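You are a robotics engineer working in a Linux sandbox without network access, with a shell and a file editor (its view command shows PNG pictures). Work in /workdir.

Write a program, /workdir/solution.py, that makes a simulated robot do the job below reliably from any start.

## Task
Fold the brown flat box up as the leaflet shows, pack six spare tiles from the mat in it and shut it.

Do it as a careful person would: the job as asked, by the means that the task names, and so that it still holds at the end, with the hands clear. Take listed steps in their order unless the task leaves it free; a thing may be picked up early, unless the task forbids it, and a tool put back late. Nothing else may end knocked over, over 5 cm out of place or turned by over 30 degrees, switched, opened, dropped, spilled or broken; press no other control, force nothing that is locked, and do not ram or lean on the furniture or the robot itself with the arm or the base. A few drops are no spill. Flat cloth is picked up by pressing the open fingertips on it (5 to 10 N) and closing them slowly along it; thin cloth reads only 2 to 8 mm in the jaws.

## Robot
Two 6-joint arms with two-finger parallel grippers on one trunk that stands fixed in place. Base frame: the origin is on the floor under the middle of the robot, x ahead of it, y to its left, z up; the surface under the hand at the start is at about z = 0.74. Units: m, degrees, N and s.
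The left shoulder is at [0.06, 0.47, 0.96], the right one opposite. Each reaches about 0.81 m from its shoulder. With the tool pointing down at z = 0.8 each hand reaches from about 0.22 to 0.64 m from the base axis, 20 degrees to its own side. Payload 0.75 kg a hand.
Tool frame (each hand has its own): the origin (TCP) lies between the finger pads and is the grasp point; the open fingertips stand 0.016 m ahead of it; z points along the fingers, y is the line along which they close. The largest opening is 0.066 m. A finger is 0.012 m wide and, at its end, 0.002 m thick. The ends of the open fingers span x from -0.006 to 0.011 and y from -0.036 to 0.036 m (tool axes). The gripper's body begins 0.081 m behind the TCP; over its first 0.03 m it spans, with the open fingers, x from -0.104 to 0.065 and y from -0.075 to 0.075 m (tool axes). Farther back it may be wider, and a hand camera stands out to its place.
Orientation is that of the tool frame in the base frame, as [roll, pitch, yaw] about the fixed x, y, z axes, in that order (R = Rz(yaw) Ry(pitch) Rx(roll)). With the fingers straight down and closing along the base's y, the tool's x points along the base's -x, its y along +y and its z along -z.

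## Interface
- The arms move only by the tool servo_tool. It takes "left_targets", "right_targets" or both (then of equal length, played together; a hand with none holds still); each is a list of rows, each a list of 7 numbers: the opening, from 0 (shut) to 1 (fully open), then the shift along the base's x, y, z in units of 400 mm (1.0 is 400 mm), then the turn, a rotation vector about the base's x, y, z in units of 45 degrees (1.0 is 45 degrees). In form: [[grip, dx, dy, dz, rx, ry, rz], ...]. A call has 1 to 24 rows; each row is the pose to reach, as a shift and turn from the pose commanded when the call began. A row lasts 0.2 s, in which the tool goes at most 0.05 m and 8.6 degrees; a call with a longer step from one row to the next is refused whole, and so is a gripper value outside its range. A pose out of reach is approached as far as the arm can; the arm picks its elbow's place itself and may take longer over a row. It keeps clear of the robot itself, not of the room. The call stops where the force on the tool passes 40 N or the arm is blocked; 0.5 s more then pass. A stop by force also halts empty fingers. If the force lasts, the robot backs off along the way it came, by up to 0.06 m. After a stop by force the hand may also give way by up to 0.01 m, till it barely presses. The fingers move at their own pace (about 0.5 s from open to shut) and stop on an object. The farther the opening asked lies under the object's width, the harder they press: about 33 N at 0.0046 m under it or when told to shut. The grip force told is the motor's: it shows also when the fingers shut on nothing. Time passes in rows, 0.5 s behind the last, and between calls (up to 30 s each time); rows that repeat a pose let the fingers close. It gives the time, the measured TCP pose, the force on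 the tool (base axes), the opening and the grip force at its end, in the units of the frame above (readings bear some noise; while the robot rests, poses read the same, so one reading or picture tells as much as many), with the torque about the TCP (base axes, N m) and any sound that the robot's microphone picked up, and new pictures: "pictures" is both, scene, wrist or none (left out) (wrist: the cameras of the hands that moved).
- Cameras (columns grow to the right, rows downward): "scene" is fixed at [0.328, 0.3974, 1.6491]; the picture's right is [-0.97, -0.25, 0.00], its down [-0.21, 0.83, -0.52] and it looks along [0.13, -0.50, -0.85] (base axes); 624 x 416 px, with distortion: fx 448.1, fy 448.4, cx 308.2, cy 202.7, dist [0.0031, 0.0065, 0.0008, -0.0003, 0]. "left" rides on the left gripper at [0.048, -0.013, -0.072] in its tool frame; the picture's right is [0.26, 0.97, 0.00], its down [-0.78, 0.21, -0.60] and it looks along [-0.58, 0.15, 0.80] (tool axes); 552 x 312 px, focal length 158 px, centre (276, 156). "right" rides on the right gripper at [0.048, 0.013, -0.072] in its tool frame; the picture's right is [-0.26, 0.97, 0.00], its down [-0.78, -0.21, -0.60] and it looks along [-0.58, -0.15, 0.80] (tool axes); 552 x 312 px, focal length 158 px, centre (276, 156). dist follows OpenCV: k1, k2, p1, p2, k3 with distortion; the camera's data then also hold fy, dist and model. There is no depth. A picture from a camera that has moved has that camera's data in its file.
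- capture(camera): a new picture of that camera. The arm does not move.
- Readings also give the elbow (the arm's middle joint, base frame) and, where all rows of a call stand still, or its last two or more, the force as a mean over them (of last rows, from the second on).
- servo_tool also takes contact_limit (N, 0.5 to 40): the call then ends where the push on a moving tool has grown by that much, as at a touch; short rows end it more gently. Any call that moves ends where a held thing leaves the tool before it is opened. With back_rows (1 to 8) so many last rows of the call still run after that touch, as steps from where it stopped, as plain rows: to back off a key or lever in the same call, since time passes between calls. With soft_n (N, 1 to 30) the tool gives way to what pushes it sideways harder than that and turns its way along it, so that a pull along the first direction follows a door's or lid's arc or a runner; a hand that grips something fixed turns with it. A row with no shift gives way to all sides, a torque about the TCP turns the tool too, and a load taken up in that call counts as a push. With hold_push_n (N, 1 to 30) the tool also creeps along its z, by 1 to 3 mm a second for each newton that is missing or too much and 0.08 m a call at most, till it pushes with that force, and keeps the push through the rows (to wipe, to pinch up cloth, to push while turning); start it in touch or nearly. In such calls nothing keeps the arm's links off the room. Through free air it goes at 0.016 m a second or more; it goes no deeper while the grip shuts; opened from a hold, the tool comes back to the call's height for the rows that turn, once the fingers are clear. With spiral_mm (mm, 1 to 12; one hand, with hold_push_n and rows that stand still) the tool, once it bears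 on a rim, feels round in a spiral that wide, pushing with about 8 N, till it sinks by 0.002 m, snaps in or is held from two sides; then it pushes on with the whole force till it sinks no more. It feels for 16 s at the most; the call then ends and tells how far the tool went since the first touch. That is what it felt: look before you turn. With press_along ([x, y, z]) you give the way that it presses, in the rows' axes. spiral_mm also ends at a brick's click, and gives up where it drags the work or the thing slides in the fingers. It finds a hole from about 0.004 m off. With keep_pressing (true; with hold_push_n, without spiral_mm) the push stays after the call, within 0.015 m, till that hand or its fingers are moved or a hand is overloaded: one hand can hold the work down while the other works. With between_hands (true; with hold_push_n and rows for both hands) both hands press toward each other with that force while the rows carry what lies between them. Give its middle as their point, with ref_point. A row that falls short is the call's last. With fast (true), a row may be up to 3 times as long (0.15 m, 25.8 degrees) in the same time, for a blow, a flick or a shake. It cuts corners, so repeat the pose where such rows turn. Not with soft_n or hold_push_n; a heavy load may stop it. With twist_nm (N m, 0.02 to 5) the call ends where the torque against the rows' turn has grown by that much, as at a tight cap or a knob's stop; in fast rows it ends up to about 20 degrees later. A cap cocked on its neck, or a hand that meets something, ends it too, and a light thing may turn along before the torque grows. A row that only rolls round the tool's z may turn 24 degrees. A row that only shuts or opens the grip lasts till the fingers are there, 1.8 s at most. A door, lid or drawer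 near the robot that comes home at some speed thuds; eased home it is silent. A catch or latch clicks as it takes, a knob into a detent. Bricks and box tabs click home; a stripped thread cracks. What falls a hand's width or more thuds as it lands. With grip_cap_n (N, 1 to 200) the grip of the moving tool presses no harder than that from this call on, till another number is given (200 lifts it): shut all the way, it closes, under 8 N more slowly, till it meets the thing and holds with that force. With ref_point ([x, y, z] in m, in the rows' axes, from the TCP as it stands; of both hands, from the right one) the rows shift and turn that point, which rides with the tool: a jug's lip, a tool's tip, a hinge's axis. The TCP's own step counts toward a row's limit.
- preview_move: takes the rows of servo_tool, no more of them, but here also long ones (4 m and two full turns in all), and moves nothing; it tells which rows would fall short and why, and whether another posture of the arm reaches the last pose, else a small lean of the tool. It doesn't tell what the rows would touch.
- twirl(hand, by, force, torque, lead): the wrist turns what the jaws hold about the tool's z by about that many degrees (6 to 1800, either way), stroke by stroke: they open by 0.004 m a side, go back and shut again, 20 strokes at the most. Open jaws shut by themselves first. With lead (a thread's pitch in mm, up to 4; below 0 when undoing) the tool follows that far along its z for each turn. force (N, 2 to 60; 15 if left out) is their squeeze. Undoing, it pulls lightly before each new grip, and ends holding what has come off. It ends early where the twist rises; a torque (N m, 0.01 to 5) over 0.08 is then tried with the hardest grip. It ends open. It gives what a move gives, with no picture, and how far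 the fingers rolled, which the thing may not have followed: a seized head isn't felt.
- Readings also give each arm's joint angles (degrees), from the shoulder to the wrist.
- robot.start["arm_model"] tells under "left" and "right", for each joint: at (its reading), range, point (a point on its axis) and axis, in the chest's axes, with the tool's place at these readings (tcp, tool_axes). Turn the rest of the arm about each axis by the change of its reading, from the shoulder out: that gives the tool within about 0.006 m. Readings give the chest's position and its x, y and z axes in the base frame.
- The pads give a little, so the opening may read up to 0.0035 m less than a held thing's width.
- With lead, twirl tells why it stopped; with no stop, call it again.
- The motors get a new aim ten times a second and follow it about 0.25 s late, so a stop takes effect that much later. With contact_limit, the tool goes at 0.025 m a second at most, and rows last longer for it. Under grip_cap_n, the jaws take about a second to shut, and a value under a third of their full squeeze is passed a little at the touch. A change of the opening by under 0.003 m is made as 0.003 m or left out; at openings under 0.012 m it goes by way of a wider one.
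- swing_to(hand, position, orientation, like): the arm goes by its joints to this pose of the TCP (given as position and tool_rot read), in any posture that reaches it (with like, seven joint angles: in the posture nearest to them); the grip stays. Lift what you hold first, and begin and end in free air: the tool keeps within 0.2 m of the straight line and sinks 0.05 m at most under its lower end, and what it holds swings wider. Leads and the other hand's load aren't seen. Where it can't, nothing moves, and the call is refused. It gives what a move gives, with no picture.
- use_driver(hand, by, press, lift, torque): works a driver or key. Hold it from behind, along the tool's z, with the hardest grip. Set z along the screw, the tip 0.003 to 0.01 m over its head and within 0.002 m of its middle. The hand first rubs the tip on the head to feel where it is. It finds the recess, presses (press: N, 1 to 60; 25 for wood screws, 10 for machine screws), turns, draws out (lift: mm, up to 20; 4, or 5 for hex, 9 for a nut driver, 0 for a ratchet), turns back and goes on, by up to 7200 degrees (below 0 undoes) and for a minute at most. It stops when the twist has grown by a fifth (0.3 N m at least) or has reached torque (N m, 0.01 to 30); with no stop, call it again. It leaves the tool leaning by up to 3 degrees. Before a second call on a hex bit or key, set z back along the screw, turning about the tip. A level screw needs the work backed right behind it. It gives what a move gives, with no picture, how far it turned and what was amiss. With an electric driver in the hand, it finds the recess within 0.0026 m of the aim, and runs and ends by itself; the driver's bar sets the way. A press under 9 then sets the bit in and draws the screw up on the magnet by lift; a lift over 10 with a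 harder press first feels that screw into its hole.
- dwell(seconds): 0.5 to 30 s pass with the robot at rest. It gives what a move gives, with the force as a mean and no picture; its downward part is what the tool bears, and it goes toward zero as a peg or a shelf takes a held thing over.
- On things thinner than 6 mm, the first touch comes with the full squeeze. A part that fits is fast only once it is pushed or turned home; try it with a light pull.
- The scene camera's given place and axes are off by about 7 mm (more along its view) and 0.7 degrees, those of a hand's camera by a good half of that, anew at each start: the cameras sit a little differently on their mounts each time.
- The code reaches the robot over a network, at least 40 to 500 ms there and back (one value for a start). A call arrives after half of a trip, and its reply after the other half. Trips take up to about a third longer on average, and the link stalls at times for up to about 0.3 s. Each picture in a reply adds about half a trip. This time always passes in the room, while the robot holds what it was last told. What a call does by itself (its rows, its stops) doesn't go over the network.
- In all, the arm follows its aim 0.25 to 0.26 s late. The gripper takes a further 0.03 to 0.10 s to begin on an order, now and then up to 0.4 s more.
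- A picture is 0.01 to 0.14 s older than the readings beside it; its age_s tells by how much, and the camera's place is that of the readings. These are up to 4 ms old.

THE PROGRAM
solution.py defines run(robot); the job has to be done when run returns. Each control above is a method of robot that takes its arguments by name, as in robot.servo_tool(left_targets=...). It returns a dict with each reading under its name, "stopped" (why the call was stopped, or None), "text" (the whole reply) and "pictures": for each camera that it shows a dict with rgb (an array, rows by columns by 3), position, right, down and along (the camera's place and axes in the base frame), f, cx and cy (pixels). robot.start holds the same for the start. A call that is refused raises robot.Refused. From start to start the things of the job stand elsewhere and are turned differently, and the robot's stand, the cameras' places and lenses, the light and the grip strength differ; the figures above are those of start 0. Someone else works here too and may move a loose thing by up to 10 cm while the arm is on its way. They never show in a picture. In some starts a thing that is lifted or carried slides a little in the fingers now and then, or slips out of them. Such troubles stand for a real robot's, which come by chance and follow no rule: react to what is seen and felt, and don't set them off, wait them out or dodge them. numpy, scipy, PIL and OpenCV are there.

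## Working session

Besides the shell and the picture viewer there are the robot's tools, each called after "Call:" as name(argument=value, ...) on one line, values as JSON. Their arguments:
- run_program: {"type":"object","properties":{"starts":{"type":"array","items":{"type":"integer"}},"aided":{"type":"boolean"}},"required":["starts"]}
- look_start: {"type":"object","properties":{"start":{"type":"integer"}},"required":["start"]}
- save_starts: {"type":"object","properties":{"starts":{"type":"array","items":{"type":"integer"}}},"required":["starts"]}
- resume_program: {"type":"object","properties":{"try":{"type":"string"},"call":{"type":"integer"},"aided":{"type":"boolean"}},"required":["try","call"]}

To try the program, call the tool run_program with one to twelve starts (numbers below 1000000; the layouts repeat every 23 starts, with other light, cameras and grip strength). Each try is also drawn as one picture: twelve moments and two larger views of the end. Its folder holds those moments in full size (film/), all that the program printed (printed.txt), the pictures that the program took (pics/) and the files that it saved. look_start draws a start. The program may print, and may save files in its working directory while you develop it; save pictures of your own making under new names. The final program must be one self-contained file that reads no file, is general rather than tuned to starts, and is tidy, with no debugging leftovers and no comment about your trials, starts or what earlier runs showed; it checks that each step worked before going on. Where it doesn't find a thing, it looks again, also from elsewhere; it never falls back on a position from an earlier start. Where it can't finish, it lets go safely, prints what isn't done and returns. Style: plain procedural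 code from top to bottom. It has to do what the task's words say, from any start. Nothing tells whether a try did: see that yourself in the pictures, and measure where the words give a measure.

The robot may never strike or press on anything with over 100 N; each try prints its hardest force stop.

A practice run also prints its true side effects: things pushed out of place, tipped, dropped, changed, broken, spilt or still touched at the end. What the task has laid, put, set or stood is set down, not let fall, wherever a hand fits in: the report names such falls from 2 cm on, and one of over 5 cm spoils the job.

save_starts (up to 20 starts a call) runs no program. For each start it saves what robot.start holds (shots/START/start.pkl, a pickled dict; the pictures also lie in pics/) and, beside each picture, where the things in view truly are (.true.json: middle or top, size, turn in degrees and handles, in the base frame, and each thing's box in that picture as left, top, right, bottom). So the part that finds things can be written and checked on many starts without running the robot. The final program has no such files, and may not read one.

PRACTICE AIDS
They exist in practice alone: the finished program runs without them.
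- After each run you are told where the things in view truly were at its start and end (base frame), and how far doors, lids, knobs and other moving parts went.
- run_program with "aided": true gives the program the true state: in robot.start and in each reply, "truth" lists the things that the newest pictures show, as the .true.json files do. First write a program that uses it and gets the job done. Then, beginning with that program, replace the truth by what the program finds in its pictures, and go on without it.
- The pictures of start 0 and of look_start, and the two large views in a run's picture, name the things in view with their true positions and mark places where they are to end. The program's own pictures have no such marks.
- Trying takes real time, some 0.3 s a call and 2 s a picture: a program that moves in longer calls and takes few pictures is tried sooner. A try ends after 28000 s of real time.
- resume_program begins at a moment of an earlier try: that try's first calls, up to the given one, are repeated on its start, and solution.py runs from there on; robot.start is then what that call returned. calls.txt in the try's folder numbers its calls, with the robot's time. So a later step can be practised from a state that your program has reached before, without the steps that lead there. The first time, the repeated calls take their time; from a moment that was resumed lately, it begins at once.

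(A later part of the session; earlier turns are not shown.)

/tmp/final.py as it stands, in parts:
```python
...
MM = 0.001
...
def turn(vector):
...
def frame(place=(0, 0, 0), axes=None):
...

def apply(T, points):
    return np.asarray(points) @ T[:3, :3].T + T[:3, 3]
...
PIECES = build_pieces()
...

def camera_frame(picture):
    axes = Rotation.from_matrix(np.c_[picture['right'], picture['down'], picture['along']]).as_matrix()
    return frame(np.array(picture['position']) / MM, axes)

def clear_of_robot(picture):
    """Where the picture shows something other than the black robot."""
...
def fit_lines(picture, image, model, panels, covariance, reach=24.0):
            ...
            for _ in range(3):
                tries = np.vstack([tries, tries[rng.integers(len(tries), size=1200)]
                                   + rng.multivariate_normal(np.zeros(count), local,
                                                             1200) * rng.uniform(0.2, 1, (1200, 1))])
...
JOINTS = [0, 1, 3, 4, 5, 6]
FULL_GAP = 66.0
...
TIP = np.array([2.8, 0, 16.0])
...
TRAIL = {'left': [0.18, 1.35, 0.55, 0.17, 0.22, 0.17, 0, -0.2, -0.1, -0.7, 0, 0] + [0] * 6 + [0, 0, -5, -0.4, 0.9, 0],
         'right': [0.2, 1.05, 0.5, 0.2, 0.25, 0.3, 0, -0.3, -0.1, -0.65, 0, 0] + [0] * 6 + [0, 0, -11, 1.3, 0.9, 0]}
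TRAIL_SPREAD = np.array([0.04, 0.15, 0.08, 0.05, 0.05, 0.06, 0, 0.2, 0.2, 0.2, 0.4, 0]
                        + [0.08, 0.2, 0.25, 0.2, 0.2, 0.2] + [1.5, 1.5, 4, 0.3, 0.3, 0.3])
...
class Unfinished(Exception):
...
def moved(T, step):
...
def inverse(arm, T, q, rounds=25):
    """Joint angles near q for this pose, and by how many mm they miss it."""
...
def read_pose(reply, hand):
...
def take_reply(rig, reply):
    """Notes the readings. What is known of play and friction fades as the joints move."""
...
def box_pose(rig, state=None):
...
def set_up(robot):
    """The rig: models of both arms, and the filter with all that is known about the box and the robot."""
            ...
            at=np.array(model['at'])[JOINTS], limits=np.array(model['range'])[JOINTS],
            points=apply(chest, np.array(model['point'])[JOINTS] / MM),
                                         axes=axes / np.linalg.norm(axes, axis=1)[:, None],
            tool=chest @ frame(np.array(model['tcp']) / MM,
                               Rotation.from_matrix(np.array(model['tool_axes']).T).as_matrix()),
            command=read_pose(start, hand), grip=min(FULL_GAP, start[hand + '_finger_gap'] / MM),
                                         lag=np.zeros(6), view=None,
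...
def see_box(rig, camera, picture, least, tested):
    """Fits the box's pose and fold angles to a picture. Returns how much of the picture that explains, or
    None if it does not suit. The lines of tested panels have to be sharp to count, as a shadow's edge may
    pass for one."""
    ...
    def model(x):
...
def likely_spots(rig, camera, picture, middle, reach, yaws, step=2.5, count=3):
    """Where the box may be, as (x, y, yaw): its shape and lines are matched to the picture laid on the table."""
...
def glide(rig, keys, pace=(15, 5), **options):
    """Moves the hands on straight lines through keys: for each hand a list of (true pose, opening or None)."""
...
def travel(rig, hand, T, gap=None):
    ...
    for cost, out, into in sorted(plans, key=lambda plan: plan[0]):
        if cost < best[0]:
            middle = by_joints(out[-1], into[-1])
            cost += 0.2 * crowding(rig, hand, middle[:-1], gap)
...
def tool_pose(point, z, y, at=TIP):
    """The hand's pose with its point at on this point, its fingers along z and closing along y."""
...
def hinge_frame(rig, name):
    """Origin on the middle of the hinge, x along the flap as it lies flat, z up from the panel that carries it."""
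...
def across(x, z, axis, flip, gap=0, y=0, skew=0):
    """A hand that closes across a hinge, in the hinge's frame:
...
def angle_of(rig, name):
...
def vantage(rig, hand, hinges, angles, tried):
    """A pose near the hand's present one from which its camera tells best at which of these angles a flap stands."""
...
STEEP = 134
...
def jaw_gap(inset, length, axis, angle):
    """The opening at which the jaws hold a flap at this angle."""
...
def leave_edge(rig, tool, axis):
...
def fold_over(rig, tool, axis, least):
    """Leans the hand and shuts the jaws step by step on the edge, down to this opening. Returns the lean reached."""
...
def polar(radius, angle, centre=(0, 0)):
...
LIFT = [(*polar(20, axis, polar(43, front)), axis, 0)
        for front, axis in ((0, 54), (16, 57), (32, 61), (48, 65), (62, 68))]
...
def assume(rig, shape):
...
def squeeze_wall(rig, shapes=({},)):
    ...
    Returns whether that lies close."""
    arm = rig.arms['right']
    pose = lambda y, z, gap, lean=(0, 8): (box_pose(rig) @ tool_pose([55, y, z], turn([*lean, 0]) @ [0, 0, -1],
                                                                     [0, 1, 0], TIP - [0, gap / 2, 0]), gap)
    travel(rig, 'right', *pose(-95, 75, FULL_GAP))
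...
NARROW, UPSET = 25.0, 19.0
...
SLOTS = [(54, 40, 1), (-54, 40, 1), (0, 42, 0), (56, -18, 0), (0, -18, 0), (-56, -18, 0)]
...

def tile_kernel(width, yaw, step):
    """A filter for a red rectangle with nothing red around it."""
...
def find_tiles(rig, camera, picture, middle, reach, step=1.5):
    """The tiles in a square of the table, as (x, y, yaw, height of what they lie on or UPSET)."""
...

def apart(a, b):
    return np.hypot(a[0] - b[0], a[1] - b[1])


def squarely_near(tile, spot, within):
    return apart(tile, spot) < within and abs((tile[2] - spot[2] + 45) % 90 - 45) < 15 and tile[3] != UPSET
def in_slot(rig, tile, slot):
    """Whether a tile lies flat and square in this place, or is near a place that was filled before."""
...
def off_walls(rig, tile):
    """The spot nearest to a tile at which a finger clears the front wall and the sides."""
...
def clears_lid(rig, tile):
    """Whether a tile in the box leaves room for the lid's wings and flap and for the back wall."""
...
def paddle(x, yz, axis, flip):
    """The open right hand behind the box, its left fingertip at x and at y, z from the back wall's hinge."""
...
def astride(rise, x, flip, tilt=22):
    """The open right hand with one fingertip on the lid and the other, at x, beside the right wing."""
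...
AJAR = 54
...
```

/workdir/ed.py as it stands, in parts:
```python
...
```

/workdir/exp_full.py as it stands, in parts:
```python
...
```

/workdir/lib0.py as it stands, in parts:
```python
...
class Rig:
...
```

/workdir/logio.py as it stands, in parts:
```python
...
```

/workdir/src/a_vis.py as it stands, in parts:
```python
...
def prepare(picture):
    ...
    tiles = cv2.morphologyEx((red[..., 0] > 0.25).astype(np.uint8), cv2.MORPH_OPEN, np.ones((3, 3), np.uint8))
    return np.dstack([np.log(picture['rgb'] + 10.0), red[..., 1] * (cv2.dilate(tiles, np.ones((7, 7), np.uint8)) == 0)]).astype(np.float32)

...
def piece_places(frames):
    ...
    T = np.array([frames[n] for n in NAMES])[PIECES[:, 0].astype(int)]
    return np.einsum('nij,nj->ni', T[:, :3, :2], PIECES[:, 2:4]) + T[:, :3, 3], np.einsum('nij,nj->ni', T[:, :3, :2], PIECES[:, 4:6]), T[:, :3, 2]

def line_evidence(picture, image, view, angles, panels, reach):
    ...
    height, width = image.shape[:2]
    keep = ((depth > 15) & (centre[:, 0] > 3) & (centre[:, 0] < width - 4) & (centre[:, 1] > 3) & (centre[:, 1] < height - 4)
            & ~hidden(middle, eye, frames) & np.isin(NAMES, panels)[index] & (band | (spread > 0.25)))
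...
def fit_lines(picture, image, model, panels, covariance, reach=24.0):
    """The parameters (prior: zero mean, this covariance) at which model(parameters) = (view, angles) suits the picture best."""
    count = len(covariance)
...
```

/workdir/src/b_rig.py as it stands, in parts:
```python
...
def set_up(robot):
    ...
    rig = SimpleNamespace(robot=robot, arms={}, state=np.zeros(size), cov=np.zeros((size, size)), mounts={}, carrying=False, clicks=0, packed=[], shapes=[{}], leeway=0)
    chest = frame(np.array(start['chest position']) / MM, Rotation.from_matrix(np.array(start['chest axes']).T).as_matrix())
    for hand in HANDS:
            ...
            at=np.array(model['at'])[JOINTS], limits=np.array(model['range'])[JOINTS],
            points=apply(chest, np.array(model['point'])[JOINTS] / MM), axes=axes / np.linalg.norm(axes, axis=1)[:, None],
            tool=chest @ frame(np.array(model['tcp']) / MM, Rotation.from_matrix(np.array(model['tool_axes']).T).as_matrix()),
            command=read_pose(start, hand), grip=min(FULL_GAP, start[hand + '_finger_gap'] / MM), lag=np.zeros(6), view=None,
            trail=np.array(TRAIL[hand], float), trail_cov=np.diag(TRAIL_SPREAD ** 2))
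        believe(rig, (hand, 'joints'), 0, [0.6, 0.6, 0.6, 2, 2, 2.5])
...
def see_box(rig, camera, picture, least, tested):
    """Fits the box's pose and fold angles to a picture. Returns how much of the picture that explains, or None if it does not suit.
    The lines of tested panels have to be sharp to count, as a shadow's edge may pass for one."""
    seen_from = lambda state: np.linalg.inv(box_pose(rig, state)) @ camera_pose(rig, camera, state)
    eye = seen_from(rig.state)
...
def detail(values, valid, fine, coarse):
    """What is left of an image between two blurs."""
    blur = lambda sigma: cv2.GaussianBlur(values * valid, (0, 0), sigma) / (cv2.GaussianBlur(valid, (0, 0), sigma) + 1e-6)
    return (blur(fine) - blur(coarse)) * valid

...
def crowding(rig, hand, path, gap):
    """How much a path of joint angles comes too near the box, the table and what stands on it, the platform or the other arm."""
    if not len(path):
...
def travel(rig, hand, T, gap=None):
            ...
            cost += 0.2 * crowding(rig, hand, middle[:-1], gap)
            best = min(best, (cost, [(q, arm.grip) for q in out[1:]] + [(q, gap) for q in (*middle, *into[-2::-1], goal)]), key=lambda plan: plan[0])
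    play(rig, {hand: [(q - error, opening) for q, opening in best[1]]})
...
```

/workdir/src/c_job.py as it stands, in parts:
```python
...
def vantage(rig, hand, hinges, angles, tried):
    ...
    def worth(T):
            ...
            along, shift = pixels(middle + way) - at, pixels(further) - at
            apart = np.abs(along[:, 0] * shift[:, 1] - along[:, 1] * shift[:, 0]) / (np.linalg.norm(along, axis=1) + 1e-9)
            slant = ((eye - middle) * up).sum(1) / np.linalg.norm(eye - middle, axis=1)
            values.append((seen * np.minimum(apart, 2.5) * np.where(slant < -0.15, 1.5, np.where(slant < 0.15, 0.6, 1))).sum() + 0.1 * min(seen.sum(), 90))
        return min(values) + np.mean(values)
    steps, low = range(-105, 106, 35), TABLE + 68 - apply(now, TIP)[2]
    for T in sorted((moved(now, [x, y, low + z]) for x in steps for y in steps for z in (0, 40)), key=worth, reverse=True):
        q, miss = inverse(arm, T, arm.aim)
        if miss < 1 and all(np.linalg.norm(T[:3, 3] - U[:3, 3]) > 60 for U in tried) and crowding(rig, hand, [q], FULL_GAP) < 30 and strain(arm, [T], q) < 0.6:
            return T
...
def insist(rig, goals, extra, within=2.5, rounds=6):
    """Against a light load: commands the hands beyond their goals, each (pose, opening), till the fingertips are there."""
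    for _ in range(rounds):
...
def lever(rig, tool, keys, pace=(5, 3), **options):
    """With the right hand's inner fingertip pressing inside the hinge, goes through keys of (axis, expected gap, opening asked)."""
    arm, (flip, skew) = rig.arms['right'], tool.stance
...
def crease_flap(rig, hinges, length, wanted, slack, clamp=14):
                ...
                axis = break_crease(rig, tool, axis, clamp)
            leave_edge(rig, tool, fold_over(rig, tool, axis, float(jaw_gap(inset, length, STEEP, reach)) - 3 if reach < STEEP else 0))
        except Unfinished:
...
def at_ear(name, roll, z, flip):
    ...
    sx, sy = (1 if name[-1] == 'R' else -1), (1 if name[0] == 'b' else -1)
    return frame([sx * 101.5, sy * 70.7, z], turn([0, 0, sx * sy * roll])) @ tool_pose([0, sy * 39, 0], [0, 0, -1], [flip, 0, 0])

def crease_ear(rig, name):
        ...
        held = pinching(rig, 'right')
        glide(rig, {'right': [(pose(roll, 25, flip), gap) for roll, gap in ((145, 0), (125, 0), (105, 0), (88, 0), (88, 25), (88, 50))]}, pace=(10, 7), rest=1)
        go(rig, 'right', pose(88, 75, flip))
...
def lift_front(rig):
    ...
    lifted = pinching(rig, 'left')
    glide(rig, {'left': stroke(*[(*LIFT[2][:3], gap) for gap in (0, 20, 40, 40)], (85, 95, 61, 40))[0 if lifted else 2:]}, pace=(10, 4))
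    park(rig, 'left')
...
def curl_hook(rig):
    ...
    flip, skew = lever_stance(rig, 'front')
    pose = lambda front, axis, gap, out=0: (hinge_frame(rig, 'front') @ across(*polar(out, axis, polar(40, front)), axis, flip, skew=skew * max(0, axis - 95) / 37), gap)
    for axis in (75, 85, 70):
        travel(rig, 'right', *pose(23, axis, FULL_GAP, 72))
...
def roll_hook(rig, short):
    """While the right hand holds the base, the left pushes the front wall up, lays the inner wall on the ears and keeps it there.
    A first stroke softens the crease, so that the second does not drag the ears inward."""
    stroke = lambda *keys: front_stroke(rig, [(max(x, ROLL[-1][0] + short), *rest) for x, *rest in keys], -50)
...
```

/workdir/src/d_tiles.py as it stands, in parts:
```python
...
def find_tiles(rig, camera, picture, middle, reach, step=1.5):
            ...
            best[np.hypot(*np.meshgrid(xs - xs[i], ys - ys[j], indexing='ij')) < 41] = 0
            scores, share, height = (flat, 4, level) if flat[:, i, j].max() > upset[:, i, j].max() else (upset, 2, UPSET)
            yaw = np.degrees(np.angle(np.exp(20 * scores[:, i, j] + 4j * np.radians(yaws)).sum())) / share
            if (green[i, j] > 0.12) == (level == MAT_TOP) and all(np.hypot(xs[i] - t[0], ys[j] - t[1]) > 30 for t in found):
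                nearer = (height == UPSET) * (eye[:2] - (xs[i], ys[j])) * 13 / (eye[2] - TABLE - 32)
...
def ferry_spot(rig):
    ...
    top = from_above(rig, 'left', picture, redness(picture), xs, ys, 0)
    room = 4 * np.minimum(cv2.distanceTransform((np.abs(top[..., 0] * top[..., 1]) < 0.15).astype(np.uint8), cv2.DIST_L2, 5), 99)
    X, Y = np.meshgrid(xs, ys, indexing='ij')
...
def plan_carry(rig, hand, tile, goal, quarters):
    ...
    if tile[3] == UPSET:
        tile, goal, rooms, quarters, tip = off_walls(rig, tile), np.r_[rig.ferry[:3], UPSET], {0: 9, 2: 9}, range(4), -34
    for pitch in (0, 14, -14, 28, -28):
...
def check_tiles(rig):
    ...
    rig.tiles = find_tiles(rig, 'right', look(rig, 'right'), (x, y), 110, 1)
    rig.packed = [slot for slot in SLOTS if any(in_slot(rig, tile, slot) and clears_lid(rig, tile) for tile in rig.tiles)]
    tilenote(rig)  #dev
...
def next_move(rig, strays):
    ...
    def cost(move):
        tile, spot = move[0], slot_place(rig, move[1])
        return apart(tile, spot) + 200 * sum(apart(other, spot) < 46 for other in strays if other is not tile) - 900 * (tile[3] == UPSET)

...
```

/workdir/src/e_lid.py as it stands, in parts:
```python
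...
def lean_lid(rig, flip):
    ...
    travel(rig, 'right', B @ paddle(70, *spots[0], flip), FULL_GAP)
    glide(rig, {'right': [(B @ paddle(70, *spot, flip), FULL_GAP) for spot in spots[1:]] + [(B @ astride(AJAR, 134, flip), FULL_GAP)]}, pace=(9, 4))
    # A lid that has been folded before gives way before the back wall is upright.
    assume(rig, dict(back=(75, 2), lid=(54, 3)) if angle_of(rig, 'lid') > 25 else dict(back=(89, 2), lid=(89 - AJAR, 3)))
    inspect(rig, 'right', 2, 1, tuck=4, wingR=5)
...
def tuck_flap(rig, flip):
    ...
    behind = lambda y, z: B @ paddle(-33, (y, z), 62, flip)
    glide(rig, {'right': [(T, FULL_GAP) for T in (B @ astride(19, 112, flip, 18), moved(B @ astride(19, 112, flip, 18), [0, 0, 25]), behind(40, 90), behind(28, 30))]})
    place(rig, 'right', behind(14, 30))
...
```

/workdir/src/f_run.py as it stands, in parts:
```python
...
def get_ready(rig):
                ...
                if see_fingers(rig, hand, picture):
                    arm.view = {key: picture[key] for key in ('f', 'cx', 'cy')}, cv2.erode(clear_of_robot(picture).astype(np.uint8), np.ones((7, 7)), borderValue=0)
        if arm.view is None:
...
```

```bash
cd /workdir && python3 - <<'E'
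from ed import sub
A,B,C,D,E_,F=['src/%s.py'%n for n in 'a_vis b_rig c_job d_tiles e_lid f_run'.split()]
sub(A,"""    return np.einsum('nij,nj->ni', T[:, :3, :2], PIECES[:, 2:4]) + T[:, :3, 3], np.einsum('nij,nj->ni', T[:, :3, :2], PIECES[:, 4:6]), T[:, :3, 2]""",
"""    middle, way = (np.einsum('nij,nj->ni', T[:, :3, :2], flat) for flat in (PIECES[:, 2:4], PIECES[:, 4:6]))
    return middle + T[:, :3, 3], way, T[:, :3, 2]""")
sub(A,"(centre[:, 0] > 3) & (centre[:, 0] < width - 4) & (centre[:, 1] > 3) & (centre[:, 1] < height - 4)","(centre > 3).all(1) & (centre < (width - 4, height - 4)).all(1)")
sub(A,'"""The parameters (prior: zero mean, this covariance) at which model(parameters) = (view, angles) suits the picture best."""',
 '"""The parameters at which model(parameters) = (view, angles) suits the picture best.\n    Their prior has zero mean and this covariance."""')
sub(A,"""                tries = np.vstack([tries, tries[rng.integers(len(tries), size=1200)]
                                   + rng.multivariate_normal(np.zeros(count), local, 1200) * rng.uniform(0.2, 1, (1200, 1))])""",
"""                parents = tries[rng.integers(len(tries), size=1200)]
                scatter = rng.multivariate_normal(np.zeros(count), local, 1200) * rng.uniform(0.2, 1, (1200, 1))
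                tries = np.vstack([tries, parents + scatter])""")
sub(A,"""    return np.dstack([np.log(picture['rgb'] + 10.0), red[..., 1] * (cv2.dilate(tiles, np.ones((7, 7), np.uint8)) == 0)]).astype(np.float32)""",
"""    free = red[..., 1] * (cv2.dilate(tiles, np.ones((7, 7), np.uint8)) == 0)
    return np.dstack([np.log(picture['rgb'] + 10.0), free]).astype(np.float32)""")
sub(B,"""            points=apply(chest, np.array(model['point'])[JOINTS] / MM), axes=axes / np.linalg.norm(axes, axis=1)[:, None],
            tool=chest @ frame(np.array(model['tcp']) / MM, Rotation.from_matrix(np.array(model['tool_axes']).T).as_matrix()),
            command=read_pose(start, hand), grip=min(FULL_GAP, start[hand + '_finger_gap'] / MM), lag=np.zeros(6), view=None,
            trail=np.array(TRAIL[hand], float), trail_cov=np.diag(TRAIL_SPREAD ** 2))""",
"""            points=apply(chest, np.array(model['point'])[JOINTS] / MM),
            axes=axes / np.linalg.norm(axes, axis=1)[:, None],
            tool=chest @ given_frame(model['tcp'], model['tool_axes']),
            command=read_pose(start, hand), grip=min(FULL_GAP, start[hand + '_finger_gap'] / MM), view=None,
            lag=np.zeros(6), trail=np.array(TRAIL[hand], float), trail_cov=np.diag(TRAIL_SPREAD ** 2))""")
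sub(B,"frame(np.array(start['chest position']) / MM, Rotation.from_matrix(np.array(start['chest axes']).T).as_matrix())","given_frame(start['chest position'], start['chest axes'])")
sub(A,"""def camera_frame(picture):
    axes = Rotation.from_matrix(np.c_[picture['right'], picture['down'], picture['along']]).as_matrix()
    return frame(np.array(picture['position']) / MM, axes)""","""def camera_frame(picture):
    return given_frame(picture['position'], [picture['right'], picture['down'], picture['along']])""")
sub(A,"def apply(T, points):",'''def given_frame(position, axes):
    """A frame from the robot's way of giving it: a position in metres and three axes."""
    return frame(np.array(position) / MM, Rotation.from_matrix(np.array(axes).T).as_matrix())


def apply(T, points):''')
sub(B,"""    blur = lambda sigma: cv2.GaussianBlur(values * valid, (0, 0), sigma) / (cv2.GaussianBlur(valid, (0, 0), sigma) + 1e-6)
    return (blur(fine) - blur(coarse)) * valid""","""    sharp, soft = (cv2.GaussianBlur(values * valid, (0, 0), sigma) / (cv2.GaussianBlur(valid, (0, 0), sigma) + 1e-6)
                   for sigma in (fine, coarse))
    return (sharp - soft) * valid""")
sub(B,'''Returns how much of the picture that explains, or None if it does not suit.
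    The lines''','''
    Returns how much of the picture that explains, or None if it does not suit.
    The lines''')
s=open(B).read().replace("to a picture. \n","to a picture.\n"); open(B,'w').write(s)
sub(B,"""            best = min(best, (cost, [(q, arm.grip) for q in out[1:]] + [(q, gap) for q in (*middle, *into[-2::-1], goal)]), key=lambda plan: plan[0])""",
"""            if cost < best[0]:
                best = cost, [(q, arm.grip) for q in out[1:]] + [(q, gap) for q in (*middle, *into[-2::-1], goal)]""")
sub(B,'"""How much a path of joint angles comes too near the box, the table and what stands on it, the platform or the other arm."""','"""How much a path of joint angles comes too near the box, the table, the leaflet, the platform or the other arm."""')
sub(C,"""            apart = np.abs(along[:, 0] * shift[:, 1] - along[:, 1] * shift[:, 0]) / (np.linalg.norm(along, axis=1) + 1e-9)
""","""            swept = np.abs(along[:, 0] * shift[:, 1] - along[:, 1] * shift[:, 0])
            telling = np.minimum(swept / (np.linalg.norm(along, axis=1) + 1e-9), 2.5)
""")
sub(C,"""            values.append((seen * np.minimum(apart, 2.5) * np.where(slant < -0.15, 1.5, np.where(slant < 0.15, 0.6, 1))).sum() + 0.1 * min(seen.sum(), 90))""",
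"""            contrast = np.where(slant < -0.15, 1.5, np.where(slant < 0.15, 0.6, 1))
            values.append((seen * telling * contrast).sum() + 0.1 * min(seen.sum(), 90))""")
sub(C,"""    for T in sorted((moved(now, [x, y, low + z]) for x in steps for y in steps for z in (0, 40)), key=worth, reverse=True):
        q, miss = inverse(arm, T, arm.aim)
        if miss < 1 and all(np.linalg.norm(T[:3, 3] - U[:3, 3]) > 60 for U in tried) and crowding""","""    poses = [moved(now, [x, y, low + z]) for x in steps for y in steps for z in (0, 40)]
    for T in sorted(poses, key=worth, reverse=True):
        q, miss = inverse(arm, T, arm.aim)
        untried = all(np.linalg.norm(T[:3, 3] - U[:3, 3]) > 60 for U in tried)
        if miss < 1 and untried and crowding""")
sub(C,"""            leave_edge(rig, tool, fold_over(rig, tool, axis, float(jaw_gap(inset, length, STEEP, reach)) - 3 if reach < STEEP else 0))""",
"""            least = float(jaw_gap(inset, length, STEEP, reach)) - 3 if reach < STEEP else 0
            leave_edge(rig, tool, fold_over(rig, tool, axis, least))""")
sub(C,"""    return frame([sx * 101.5, sy * 70.7, z], turn([0, 0, sx * sy * roll])) @ tool_pose(""","""    hinge = frame([sx * 101.5, sy * 70.7, z], turn([0, 0, sx * sy * roll]))
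    return hinge @ tool_pose(""")
sub(C,"""        glide(rig, {'right': [(pose(roll, 25, flip), gap) for roll, gap in ((145, 0), (125, 0), (105, 0), (88, 0), (88, 25), (88, 50))]}, pace=(10, 7), rest=1)""",
"""        release = (145, 0), (125, 0), (105, 0), (88, 0), (88, 25), (88, 50)
        glide(rig, {'right': [(pose(roll, 25, flip), gap) for roll, gap in release]}, pace=(10, 7), rest=1)""")
sub(C,"""    glide(rig, {'left': stroke(*[(*LIFT[2][:3], gap) for gap in (0, 20, 40, 40)], (85, 95, 61, 40))[0 if lifted else 2:]}, pace=(10, 4))""",
"""    release = stroke(*[(*LIFT[2][:3], gap) for gap in (0, 20, 40, 40)], (85, 95, 61, 40))
    glide(rig, {'left': release[0 if lifted else 2:]}, pace=(10, 4))""")
sub(C,"""    pose = lambda front, axis, gap, out=0: (hinge_frame(rig, 'front') @ across(*polar(out, axis, polar(40, front)), axis, flip, skew=skew * max(0, axis - 95) / 37), gap)
""","""
    def pose(front, axis, gap, out=0):
        x, z = polar(out, axis, polar(40, front))
        return hinge_frame(rig, 'front') @ across(x, z, axis, flip, skew=skew * max(0, axis - 95) / 37), gap

""")
sub(C,"""    arm = rig.arms['right']
    pose = lambda y, z, gap, lean=(0, 8): (box_pose(rig) @ tool_pose([55, y, z], turn([*lean, 0]) @ [0, 0, -1], [0, 1, 0], TIP - [0, gap / 2, 0]), gap)
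""","""    def pose(y, z, gap, lean=(0, 8)):
        along = turn([*lean, 0]) @ [0, 0, -1]
        return box_pose(rig) @ tool_pose([55, y, z], along, [0, 1, 0], TIP - [0, gap / 2, 0]), gap

    arm = rig.arms['right']
""")
sub(C,'''"""With the right hand's inner fingertip pressing inside the hinge, goes through keys of (axis, expected gap, opening asked)."""''',
 '''"""Goes through keys of (axis, expected gap, opening asked)\n    while the right hand's inner fingertip presses on the card inside the hinge."""''')
sub(C,'''"""While the right hand holds the base, the left pushes the front wall up, lays the inner wall on the ears and keeps it there.
    A first''','''"""The left hand pushes the front wall up, lays the inner wall on the ears and keeps it there; the right holds on.
    A first''')
sub(C,'''"""Against a light load: commands the hands beyond their goals, each (pose, opening), till the fingertips are there."""''','''"""Under a light load, commands the hands beyond their goals, each (pose, opening), till the tips are there."""''')
sub(D,"""            scores, share, height = (flat, 4, level) if flat[:, i, j].max() > upset[:, i, j].max() else (upset, 2, UPSET)""",
"""            lies_flat = flat[:, i, j].max() > upset[:, i, j].max()
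            scores, share, height = (flat, 4, level) if lies_flat else (upset, 2, UPSET)""")
sub(D,"all(np.hypot(xs[i] - t[0], ys[j] - t[1]) > 30 for t in found)","all(apart((xs[i], ys[j]), tile) > 30 for tile in found)")
sub(D,"""def apart(a, b):
    return np.hypot(a[0] - b[0], a[1] - b[1])


""","")
sub(D,"def tile_kernel(","""def apart(a, b):
    return np.hypot(a[0] - b[0], a[1] - b[1])


def tile_kernel(""")
sub(D,"""    room = 4 * np.minimum(cv2.distanceTransform((np.abs(top[..., 0] * top[..., 1]) < 0.15).astype(np.uint8), cv2.DIST_L2, 5), 99)""",
"""    bare = (np.abs(top[..., 0] * top[..., 1]) < 0.15).astype(np.uint8)
    room = 4 * np.minimum(cv2.distanceTransform(bare, cv2.DIST_L2, 5), 99)""")
sub(D,"""        tile, goal, rooms, quarters, tip = off_walls(rig, tile), np.r_[rig.ferry[:3], UPSET], {0: 9, 2: 9}, range(4), -34""",
"""        tile, goal = off_walls(rig, tile), np.r_[rig.ferry[:3], UPSET]
        rooms, quarters, tip = {0: 9, 2: 9}, range(4), -34""")
sub(D,"""    rig.packed = [slot for slot in SLOTS if any(in_slot(rig, tile, slot) and clears_lid(rig, tile) for tile in rig.tiles)]""",
"""    stowed = [tile for tile in rig.tiles if clears_lid(rig, tile)]
    rig.packed = [slot for slot in SLOTS if any(in_slot(rig, tile, slot) for tile in stowed)]""")
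sub(D,"""        return apart(tile, spot) + 200 * sum(apart(other, spot) < 46 for other in strays if other is not tile) - 900 * (tile[3] == UPSET)""",
"""        in_the_way = sum(apart(other, spot) < 46 for other in strays if other is not tile)
        return apart(tile, spot) + 200 * in_the_way - 900 * (tile[3] == UPSET)""")
sub(E_,"""    assume(rig, dict(back=(75, 2), lid=(54, 3)) if angle_of(rig, 'lid') > 25 else dict(back=(89, 2), lid=(89 - AJAR, 3)))""",
"""    back, lid = (75, 54) if angle_of(rig, 'lid') > 25 else (89, 89 - AJAR)
    assume(rig, dict(back=(back, 2), lid=(lid, 3)))""")
sub(E_,"""    glide(rig, {'right': [(B @ paddle(70, *spot, flip), FULL_GAP) for spot in spots[1:]] + [(B @ astride(AJAR, 134, flip), FULL_GAP)]}, pace=(9, 4))""",
"""    poses = [paddle(70, *spot, flip) for spot in spots[1:]] + [astride(AJAR, 134, flip)]
    glide(rig, {'right': [(B @ T, FULL_GAP) for T in poses]}, pace=(9, 4))""")
sub(E_,"""    glide(rig, {'right': [(T, FULL_GAP) for T in (B @ astride(19, 112, flip, 18), moved(B @ astride(19, 112, flip, 18), [0, 0, 25]), behind(40, 90), behind(28, 30))]})""",
"""    aside = B @ astride(19, 112, flip, 18)
    glide(rig, {'right': [(T, FULL_GAP) for T in (aside, moved(aside, [0, 0, 25]), behind(40, 90), behind(28, 30))]})""")
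sub(F,"""                    arm.view = {key: picture[key] for key in ('f', 'cx', 'cy')}, cv2.erode(clear_of_robot(picture).astype(np.uint8), np.ones((7, 7)), borderValue=0)""",
"""                    clear = cv2.erode(clear_of_robot(picture).astype(np.uint8), np.ones((7, 7)), borderValue=0)
                    arm.view = {key: picture[key] for key in ('f', 'cx', 'cy')}, clear""")
E
sh mk.sh; python3 final.py /tmp/final.py
cat > q6.py <<'E'
# the tidied code against the old one, offline
import importlib.util,sys,numpy as np,subprocess,types,copy
from logio import load_log
subprocess.run("cat src_bak_096/[a-f]_*.py | grep -v '#dev' > /tmp/old.py",shell=True)
def mod(p):
    s=importlib.util.spec_from_file_location('m',p); m=importlib.util.module_from_spec(s); s.loader.exec_module(m); return m
O,N=mod('/tmp/old.py'),mod('/tmp/final.py')
st,L,_,_=load_log('runs/096_start116'); res=[]
for M in (O,N):
    rig=M.set_up(types.SimpleNamespace(start=st)); r=st; out=[]
    p=[e for e in L if 'right' in e['r'].get('pictures',{})][0]['r']['pictures']['right']
    rig.arms['right'].view={k:p[k] for k in ('f','cx','cy')},M.clear_of_robot(p).astype(np.uint8)
    for e in L:
        if 'left_position' in e['r']: r=e['r']
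        if e['r'].get('pictures') and e['n']%7==0:
            M.take_reply(rig,r); rig.state=e['state'].copy(); rig.cov=e['cov'].astype(float)
            (cam,p),=e['r']['pictures'].items(); p=dict(p)
            out.append(np.ravel(M.find_tiles(rig,cam,p,(400,0),300,2)))
            out.append([M.see_box(rig,cam,p,.5,()) or 0]); out.append(rig.state.copy())
            if e['n']<130 and cam=='right':
                rig.arms['right'].aim=rig.arms['right'].q; out.append(M.vantage(rig,'right',['sideR'],range(0,90,22),[]).ravel()); out.append(np.ravel(M.likely_spots(rig,cam,p,(400,-200),100,np.arange(180,230,3.))))
    res.append(np.concatenate(out))
print(len(res[0]),len(res[1]),np.abs(res[0]-res[1]).max())
E
python3 q6.py; diff <(sed 's/^ *//' /tmp/old.py | sort) <(cat src/[a-f]_*.py | grep -v '#dev' | sed 's/^ *//' | sort) | grep -c '^<'; grep -n "#" /tmp/final.py | cut -c1-150
```

```text
2062 lines
1753 1753 6.828220312263066
54
15:# ---------------------------------------------------------------- the box's shape
45:# name: parent, hinge point, hinge axis, outline on the flat blank. The box's y points to its lid.
46:# 'fear' and 'bear' are a side's front and back ear; R and L are right and left.
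111:# ---------------------------------------------------------------- pictures
289:# ---------------------------------------------------------------- arms
296:# How far the tool trails its command: per joint by friction, by the hand's weight and by chance, then a fixed offset.
403:# ---------------------------------------------------------------- what is known about the box and the robot's errors
632:# ---------------------------------------------------------------- motion
796:# ---------------------------------------------------------------- ways through free air
877:# ---------------------------------------------------------------- poses and looks
1044:# ---------------------------------------------------------------- sliding the box
1132:# ---------------------------------------------------------------- holding the box
1152:# ---------------------------------------------------------------- creases
1154:# A crease springs back whole from a bend of up to ELASTIC, and keeps this share of what goes beyond.
1313:# ---------------------------------------------------------------- the front wall
1318:# Strokes of the left hand: keys of (x, z, axis, opening) for the lower fingertip in the hinge's frame.
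1488:# ---------------------------------------------------------------- tiles
1491:# A tile that stands on edge or leans looks about this narrow from above, and is gripped as if it lay this high.
1493:# Places in the box: x, y, and whether the fingers close along the box's x there.
1759:# ---------------------------------------------------------------- the lid
1851:    # A lid that has been folded before gives way before the back wall is upright.
1916:# The shapes in which the back wall and the lid may come to rest.
1963:# ---------------------------------------------------------------- the job
```

```bash
cd /workdir && sed -i 's/res.append(np.concatenate(out))/res.append(out)/; $d' q6.py && cat >> q6.py <<'E'
for i,(a,b) in enumerate(zip(*res)):
    d=np.abs(np.array(a)-b).max() if len(a) else 0
    if d>1e-6: print(i,len(a),d,np.array(a)[:3],np.array(b)[:3])
print(len(res[0]))
E
python3 q6.py; grep -n "used'\] <" /tmp/old.py /tmp/final.py
```

```text
12 1 6.828220312263066 [0] [6.82822031]
13 62 0.8782127618159734 [ 391.33952971 -207.12094872  740.03836719] [ 392.21774247 -206.67059282  740.03885168]
21 1 6.063779297380625 [0] [6.0637793]
22 62 0.3130968333344025 [ 386.79970565 -205.78960477  740.0293365 ] [ 386.84222856 -205.80525556  740.03960248]
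24 1 6.0692948707937875 [0] [6.06929487]
25 62 0.31820734649456484 [ 386.79970565 -205.78960477  740.0293365 ] [ 386.70362417 -205.84608449  740.03935966]
27 1 6.175068658846262 [0] [6.17506866]
28 62 0.2946835692378328 [ 386.79970565 -205.78960477  740.0293365 ] [ 386.89681369 -205.77960257  740.03860559]
74
/tmp/old.py:530:    if fit is None or fit['used'] < 12 or fit['quality'] < least:
/tmp/final.py:564:    if fit is None or fit['used'] < 8 or fit['quality'] < least - rig.leeway:
```

```bash
cd /workdir && cp exp.py exp_sab.py && cp exp_full.py exp.py && python3 final.py && python3 -c "import solution" && grep -cE "pickle|open\(|DEBUG|SABOT|note\(|look2" solution.py; cp solution.py final_v1.py; rm -rf src_bak_097; cp -r src src_bak_097; tail -32 solution.py
```

```text
2062 lines
0
                go(rig, hand, moved(true_pose(rig, hand), [0, 0, TABLE + 8 - fingertip(rig, hand)[2]]), pace=(6, 4))
        with suppress(Unfinished):
            go(rig, hand, true_pose(rig, hand), min(FULL_GAP, arm.gap + 14), rest=3)
    rig.carrying = False
    for hand in hands:
        retreat(rig, hand)


def attempt(rig, step, *arguments, tries=8):
    """Does a step; after a mishap, takes the hands away, looks for the box anew and begins it again,
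    content with fainter lines. Returns what was amiss."""
    for count in range(tries):
        rig.leeway = 0.04 * min(count, 3)
        try:
            if count:
                stand_clear(rig)
            if count and step not in (get_ready, stand_clear):
                find_box(rig, 150, 60)
            return step(rig, *arguments)
        except (Unfinished, rig.robot.Refused) as mishap:
            amiss = str(mishap)
    return amiss


def run(robot):
    rig = set_up(robot)
    for index, (_, step, *arguments) in enumerate(STEPS):
        amiss = attempt(rig, step, *arguments)
        if amiss:
            print('Not done: %s (%s).' % (', '.join(name for name, *_ in STEPS[index:]), amiss))
            break
    attempt(rig, stand_clear)
```

Call:
run_program(starts=[122,200,201,202,203,204,205,206,207,208,209,210])

```text
start 122: the program ran to its end; ended at 1870 s after 1087 calls; force stops 1, the hardest at 40 N; side effects: none; picture: runs/097_start122/film.png
truly, at the start (base frame, m): brown flat box middle [0.306, -0.036, 0.741], turned -108.0 degrees; spare tile middle [0.461, 0.399, 0.757], turned 107.0 degrees; brown flat box inside top [0.307, -0.037, 0.743], turned -108.0 degrees; spare tile middle [0.383, 0.366, 0.757], turned 120.0 degrees; spare tile middle [0.415, 0.288, 0.757], turned 115.0 degrees; spare tile middle [0.494, 0.322, 0.757], turned 117.0 degrees; spare tile middle [0.304, 0.332, 0.757], turned 108.0 degrees; spare tile middle [0.337, 0.255, 0.757], turned 110.0 degrees; brown flat box front wall middle [0.214, -0.007, 0.741], turned to -0.0 degrees (shut 90.0, open 0.0); brown flat box left side middle [0.343, 0.081, 0.741], turned to 0.0 degrees (shut 90.0, open 0.0); brown flat box wall top middle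 [0.191, 0.0, 0.741], turned to -0.0 degrees (shut 90.0, open 0.0); brown flat box left front ear middle [0.25, 0.111, 0.741], turned to -0.0 degrees (shut 90.0, open 0.0); brown flat box inner wall middle [0.167, 0.008, 0.741], turned to -0.0 degrees (shut 90.0, open 0.0); brown flat box back wall middle [0.397, -0.065, 0.741], turned to -0.0 degrees (shut 90.0, open 0.0); brown flat box left back ear middle [0.433, 0.052, 0.741], turned to 0.0 degrees (shut 90.0, open 0.0); brown flat box right side middle [0.268, -0.154, 0.741], turned to 0.0 degrees (shut 90.0, open 0.0)
truly, at the end (base frame, m): brown flat box inside top [0.345, -0.164, 0.743], turned -141.0 degrees; brown flat box right lid wing middle [0.27, -0.226, 0.765], turned to 87.5 degrees (shut 90.0, open 0.0); brown flat box right side middle [0.265, -0.226, 0.763], turned to 89.4 degrees (shut 90.0, open 0.0); mat middle [0.399, 0.327, 0.744], turned 113.0 degrees; brown flat box back wall middle [0.39, -0.22, 0.763], turned to 90.0 degrees (shut 90.0, open 0.0); brown flat box lid middle [0.347, -0.166, 0.781], turned to 92.7 degrees (shut 90.0, open 0.0); orange work t-shirt middle [0.497, -0.609, 0.774], its own corners (two of the hem, then the upper outer ends) [[0.519, -0.713, 0.743], [0.496, -0.602, 0.742], [0.654, -0.673, 0.753], [0.447, -0.667, 0.741]], the middle of its top edge [0.575, -0.497, 0.743], 15% lying open; brown flat box wall top middle [0.3, -0.107, 0.784], turned to 92.4 degrees (shut 90.0, open 0.0); brown flat box lid flap middle [0.304, -0.113, 0.761], turned to 87.5 degrees (shut 90.0, open 0.0); brown flat box inner wall middle [0.302, -0.11, 0.763], turned to 86.6 degrees (shut 90.0, open 0.0); brown flat box front wall middle [0.298, -0.104, 0.763], turned to 89.3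 degrees (shut 90.0, open 0.0); brown flat box left side middle [0.424, -0.099, 0.763], turned to 89.4 degrees (shut 90.0, open 0.0)
truly, parts that move: brown flat box front wall turns from 90 (shut) to 0 (open) degrees: -0 at the start, -1.1 to 90.6 on the way, 89.3 at the end; brown flat box left side turns from 90 (shut) to 0 (open) degrees: 0 at the start, 0 to 138.4 on the way, 89.4 at the end; brown flat box wall top turns from 90 (shut) to 0 (open) degrees: -0 at the start, -0.1 to 110.9 on the way, 92.4 at the end; brown flat box left front ear turns from 90 (shut) to 0 (open) degrees: -0 at the start, -8.2 to 156.8 on the way, 89.5 at the end; brown flat box inner wall turns from 90 (shut) to 0 (open) degrees: -0 at the start, -4 to 109.5 on the way, 86.6 at the end; brown flat box back wall turns from 90 (shut) to 0 (open) degrees: -0 at the start, -0.7 to 90.6 on the way, 90 at the end; brown flat box left back ear turns from 90 (shut) to 0 (open) degrees: 0 at the start, -8.2 to 155.2 on the way, 89.6 at the end; brown flat box right side turns from 90 (shut) to 0 (open) degrees: 0 at the start, 0 to 141.7 on the way, 89.4 at the end

start 200: the program ran to its end; ended at 2098 s after 1056 calls; force stops 0; side effects: none; picture: runs/097_start200/film.png
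truly, at the start (base frame, m): brown flat box middle [0.344, -0.164, 0.741], turned -86.0 degrees; spare tile middle [0.39, 0.254, 0.757], turned 122.0 degrees; brown flat box inside top [0.345, -0.164, 0.743], turned -86.0 degrees; spare tile middle [0.349, 0.142, 0.757], turned 112.0 degrees; spare tile middle [0.426, 0.178, 0.757], turned 117.0 degrees; spare tile middle [0.313, 0.218, 0.757], turned 110.0 degrees; spare tile middle [0.467, 0.29, 0.757], turned 109.0 degrees; spare tile middle [0.503, 0.215, 0.757], turned 119.0 degrees; mat middle [0.408, 0.216, 0.744], turned 115.0 degrees; brown flat box left front ear middle [0.238, -0.048, 0.741], turned to -0.0 degrees (shut 90.0, open 0.0); brown flat box left side middle [0.335, -0.041, 0.741], turned to 0.0 degrees (shut 90.0, open 0.0); brown flat box front wall middle [0.248, -0.17, 0.741], turned to -0.0 degrees (shut 90.0, open 0.0); brown flat box wall top middle [0.223, -0.172, 0.741], turned to -0.0 degrees (shut 90.0, open 0.0); brown flat box inner wall middle [0.199, -0.174, 0.741], turned to 0.0 degrees (shut 90.0, open 0.0); brown flat box left back ear middle [0.43, -0.035, 0.741], turned to 0.0 degrees (shut 90.0, open 0.0); brown flat box back wall middle [0.439, -0.157, 0.741], turned to -0.0 degrees (shut 90.0, open 0.0)
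truly, at the end (base frame, m): brown flat box inside top [0.346, -0.165, 0.743], turned -143.0 degrees; brown flat box right lid wing middle [0.269, -0.225, 0.765], turned to 87.5 degrees (shut 90.0, open 0.0); brown flat box right side middle [0.264, -0.225, 0.763], turned to 89.4 degrees (shut 90.0, open 0.0); mat middle [0.408, 0.216, 0.744], turned 115.0 degrees; brown flat box back wall middle [0.39, -0.222, 0.763], turned to 90.2 degrees (shut 90.0, open 0.0); brown flat box lid middle [0.348, -0.168, 0.781], turned to 92.6 degrees (shut 90.0, open 0.0); brown flat box wall top middle [0.302, -0.107, 0.784], turned to 91.2 degrees (shut 90.0, open 0.0); brown flat box lid flap middle [0.307, -0.113, 0.761], turned to 87.6 degrees (shut 90.0, open 0.0); brown flat box inner wall middle [0.304, -0.11, 0.763], turned to 87.9 degrees (shut 90.0, open 0.0); brown flat box front wall middle [0.3, -0.105, 0.763], turned to 89.3 degrees (shut 90.0, open 0.0); brown flat box left lid wing middle [0.425, -0.107, 0.765], turned to 87.5 degrees (shut 90.0, open 0.0); brown flat box left side middle [0.426, -0.102, 0.763], turned to 89.7 degrees (shut 90.0, open 0.0); orange work t-shirt middle [0.512, -0.718, 0.784], its own corners (two of the hem, then the upper outer ends) [[0.52, -0.812, 0.743], [0.494, -0.708, 0.742], [0.641, -0.799, 0.752], [0.453, -0.787, 0.741]], the middle of its top edge [0.544, -0.608, 0.745], 12% lying open
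truly, parts that move: brown flat box left front ear turns from 90 (shut) to 0 (open) degrees: -0 at the start, -3.8 to 156.2 on the way, 89.5 at the end; brown flat box left side turns from 90 (shut) to 0 (open) degrees: 0 at the start, 0 to 136.4 on the way, 89.7 at the end; brown flat box front wall turns from 90 (shut) to 0 (open) degrees: -0 at the start, -1.5 to 91.6 on the way, 89.3 at the end; brown flat box wall top turns from 90 (shut) to 0 (open) degrees: -0 at the start, -0.2 to 108.4 on the way, 91.2 at the end; brown flat box inner wall turns from 90 (shut) to 0 (open) degrees: 0 at the start, -4.7 to 108 on the way, 87.9 at the end; brown flat box left back ear turns from 90 (shut) to 0 (open) degrees: 0 at the start, -3.8 to 155.8 on the way, 89.6 at the end; brown flat box back wall turns from 90 (shut) to 0 (open) degrees: -0 at the start, -0.5 to 90.6 on the way, 90.2 at the end; brown flat box right side turns from 90 (shut) to 0 (open) degrees: 0 at the start, 0 to 140.4 on the way, 89.4 at the end

start 201: the program ran to its end; ended at 1911 s after 1021 calls; force stops 0; side effects: none; picture: runs/097_start201/film.png
truly, at the start (base frame, m): brown flat box middle [0.373, -0.13, 0.741], turned -95.0 degrees; spare tile middle [0.373, 0.157, 0.757], turned 130.0 degrees; brown flat box inside top [0.375, -0.13, 0.743], turned -95.0 degrees; spare tile middle [0.493, 0.158, 0.757], turned 137.0 degrees; spare tile middle [0.553, 0.219, 0.757], turned 139.0 degrees; spare tile middle [0.433, 0.098, 0.757], turned 132.0 degrees; spare tile middle [0.433, 0.218, 0.757], turned 142.0 degrees; spare tile middle [0.493, 0.278, 0.757], turned 129.0 degrees; mat middle [0.463, 0.188, 0.744], turned 135.0 degrees; brown flat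 box left front ear middle [0.286, 0.0, 0.741], turned to -0.0 degrees (shut 90.0, open 0.0); brown flat box front wall middle [0.278, -0.122, 0.741], turned to -0.0 degrees (shut 90.0, open 0.0); brown flat box wall top middle [0.253, -0.12, 0.741], turned to -0.0 degrees (shut 90.0, open 0.0); brown flat box inner wall middle [0.228, -0.118, 0.741], turned to 0.0 degrees (shut 90.0, open 0.0); brown flat box left side middle [0.383, -0.007, 0.741], turned to 0.0 degrees (shut 90.0, open 0.0); brown flat box right front ear middle [0.265, -0.245, 0.741], turned to -0.0 degrees (shut 90.0, open 0.0); brown flat box left back ear middle [0.478, -0.016, 0.741], turned to 0.0 degrees (shut 90.0, open 0.0)
truly, at the end (base frame, m): brown flat box inside top [0.348, -0.159, 0.743], turned -141.0 degrees; brown flat box right lid wing middle [0.273, -0.221, 0.765], turned to 87.5 degrees (shut 90.0, open 0.0); brown flat box right side middle [0.268, -0.221, 0.763], turned to 89.4 degrees (shut 90.0, open 0.0); brown flat box back wall middle [0.394, -0.216, 0.763], turned to 89.9 degrees (shut 90.0, open 0.0); mat middle [0.463, 0.188, 0.744], turned 135.0 degrees; brown flat box lid middle [0.351, -0.162, 0.781], turned to 92.8 degrees (shut 90.0, open 0.0); brown flat box wall top middle [0.303, -0.102, 0.784], turned to 92.2 degrees (shut 90.0, open 0.0); brown flat box lid flap middle [0.308, -0.108, 0.761], turned to 87.3 degrees (shut 90.0, open 0.0); brown flat box inner wall middle [0.306, -0.105, 0.763], turned to 86.9 degrees (shut 90.0, open 0.0); brown flat box front wall middle [0.301, -0.1, 0.763], turned to 89.3 degrees (shut 90.0, open 0.0); brown flat box left side middle [0.427, -0.095, 0.763], turned to 89.5 degrees (shut 90.0, open 0.0); orange work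 t-shirt middle [0.562, -0.718, 0.784], its own corners (two of the hem, then the upper outer ends) [[0.57, -0.812, 0.743], [0.544, -0.708, 0.742], [0.691, -0.799, 0.752], [0.503, -0.787, 0.741]], the middle of its top edge [0.594, -0.608, 0.745], 12% lying open
truly, parts that move: brown flat box left front ear turns from 90 (shut) to 0 (open) degrees: -0 at the start, -7.3 to 155.8 on the way, 89.5 at the end; brown flat box front wall turns from 90 (shut) to 0 (open) degrees: -0 at the start, -1.7 to 91.6 on the way, 89.3 at the end; brown flat box wall top turns from 90 (shut) to 0 (open) degrees: -0 at the start, -0.2 to 112.9 on the way, 92.2 at the end; brown flat box inner wall turns from 90 (shut) to 0 (open) degrees: 0 at the start, -4.7 to 107.7 on the way, 86.9 at the end; brown flat box left side turns from 90 (shut) to 0 (open) degrees: 0 at the start, 0 to 138.2 on the way, 89.5 at the end; brown flat box right front ear turns from 90 (shut) to 0 (open) degrees: -0 at the start, -17 to 156.7 on the way, 89.5 at the end; brown flat box left back ear turns from 90 (shut) to 0 (open) degrees: 0 at the start, -7.3 to 156 on the way, 89.5 at the end; brown flat box right side turns from 90 (shut) to 0 (open) degrees: 0 at the start, 0 to 142.4 on the way, 89.4 at the end

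start 202: the program ran to its end; ended at 1648 s after 1045 calls; force stops 0; side effects: none; picture: runs/097_start202/film.png
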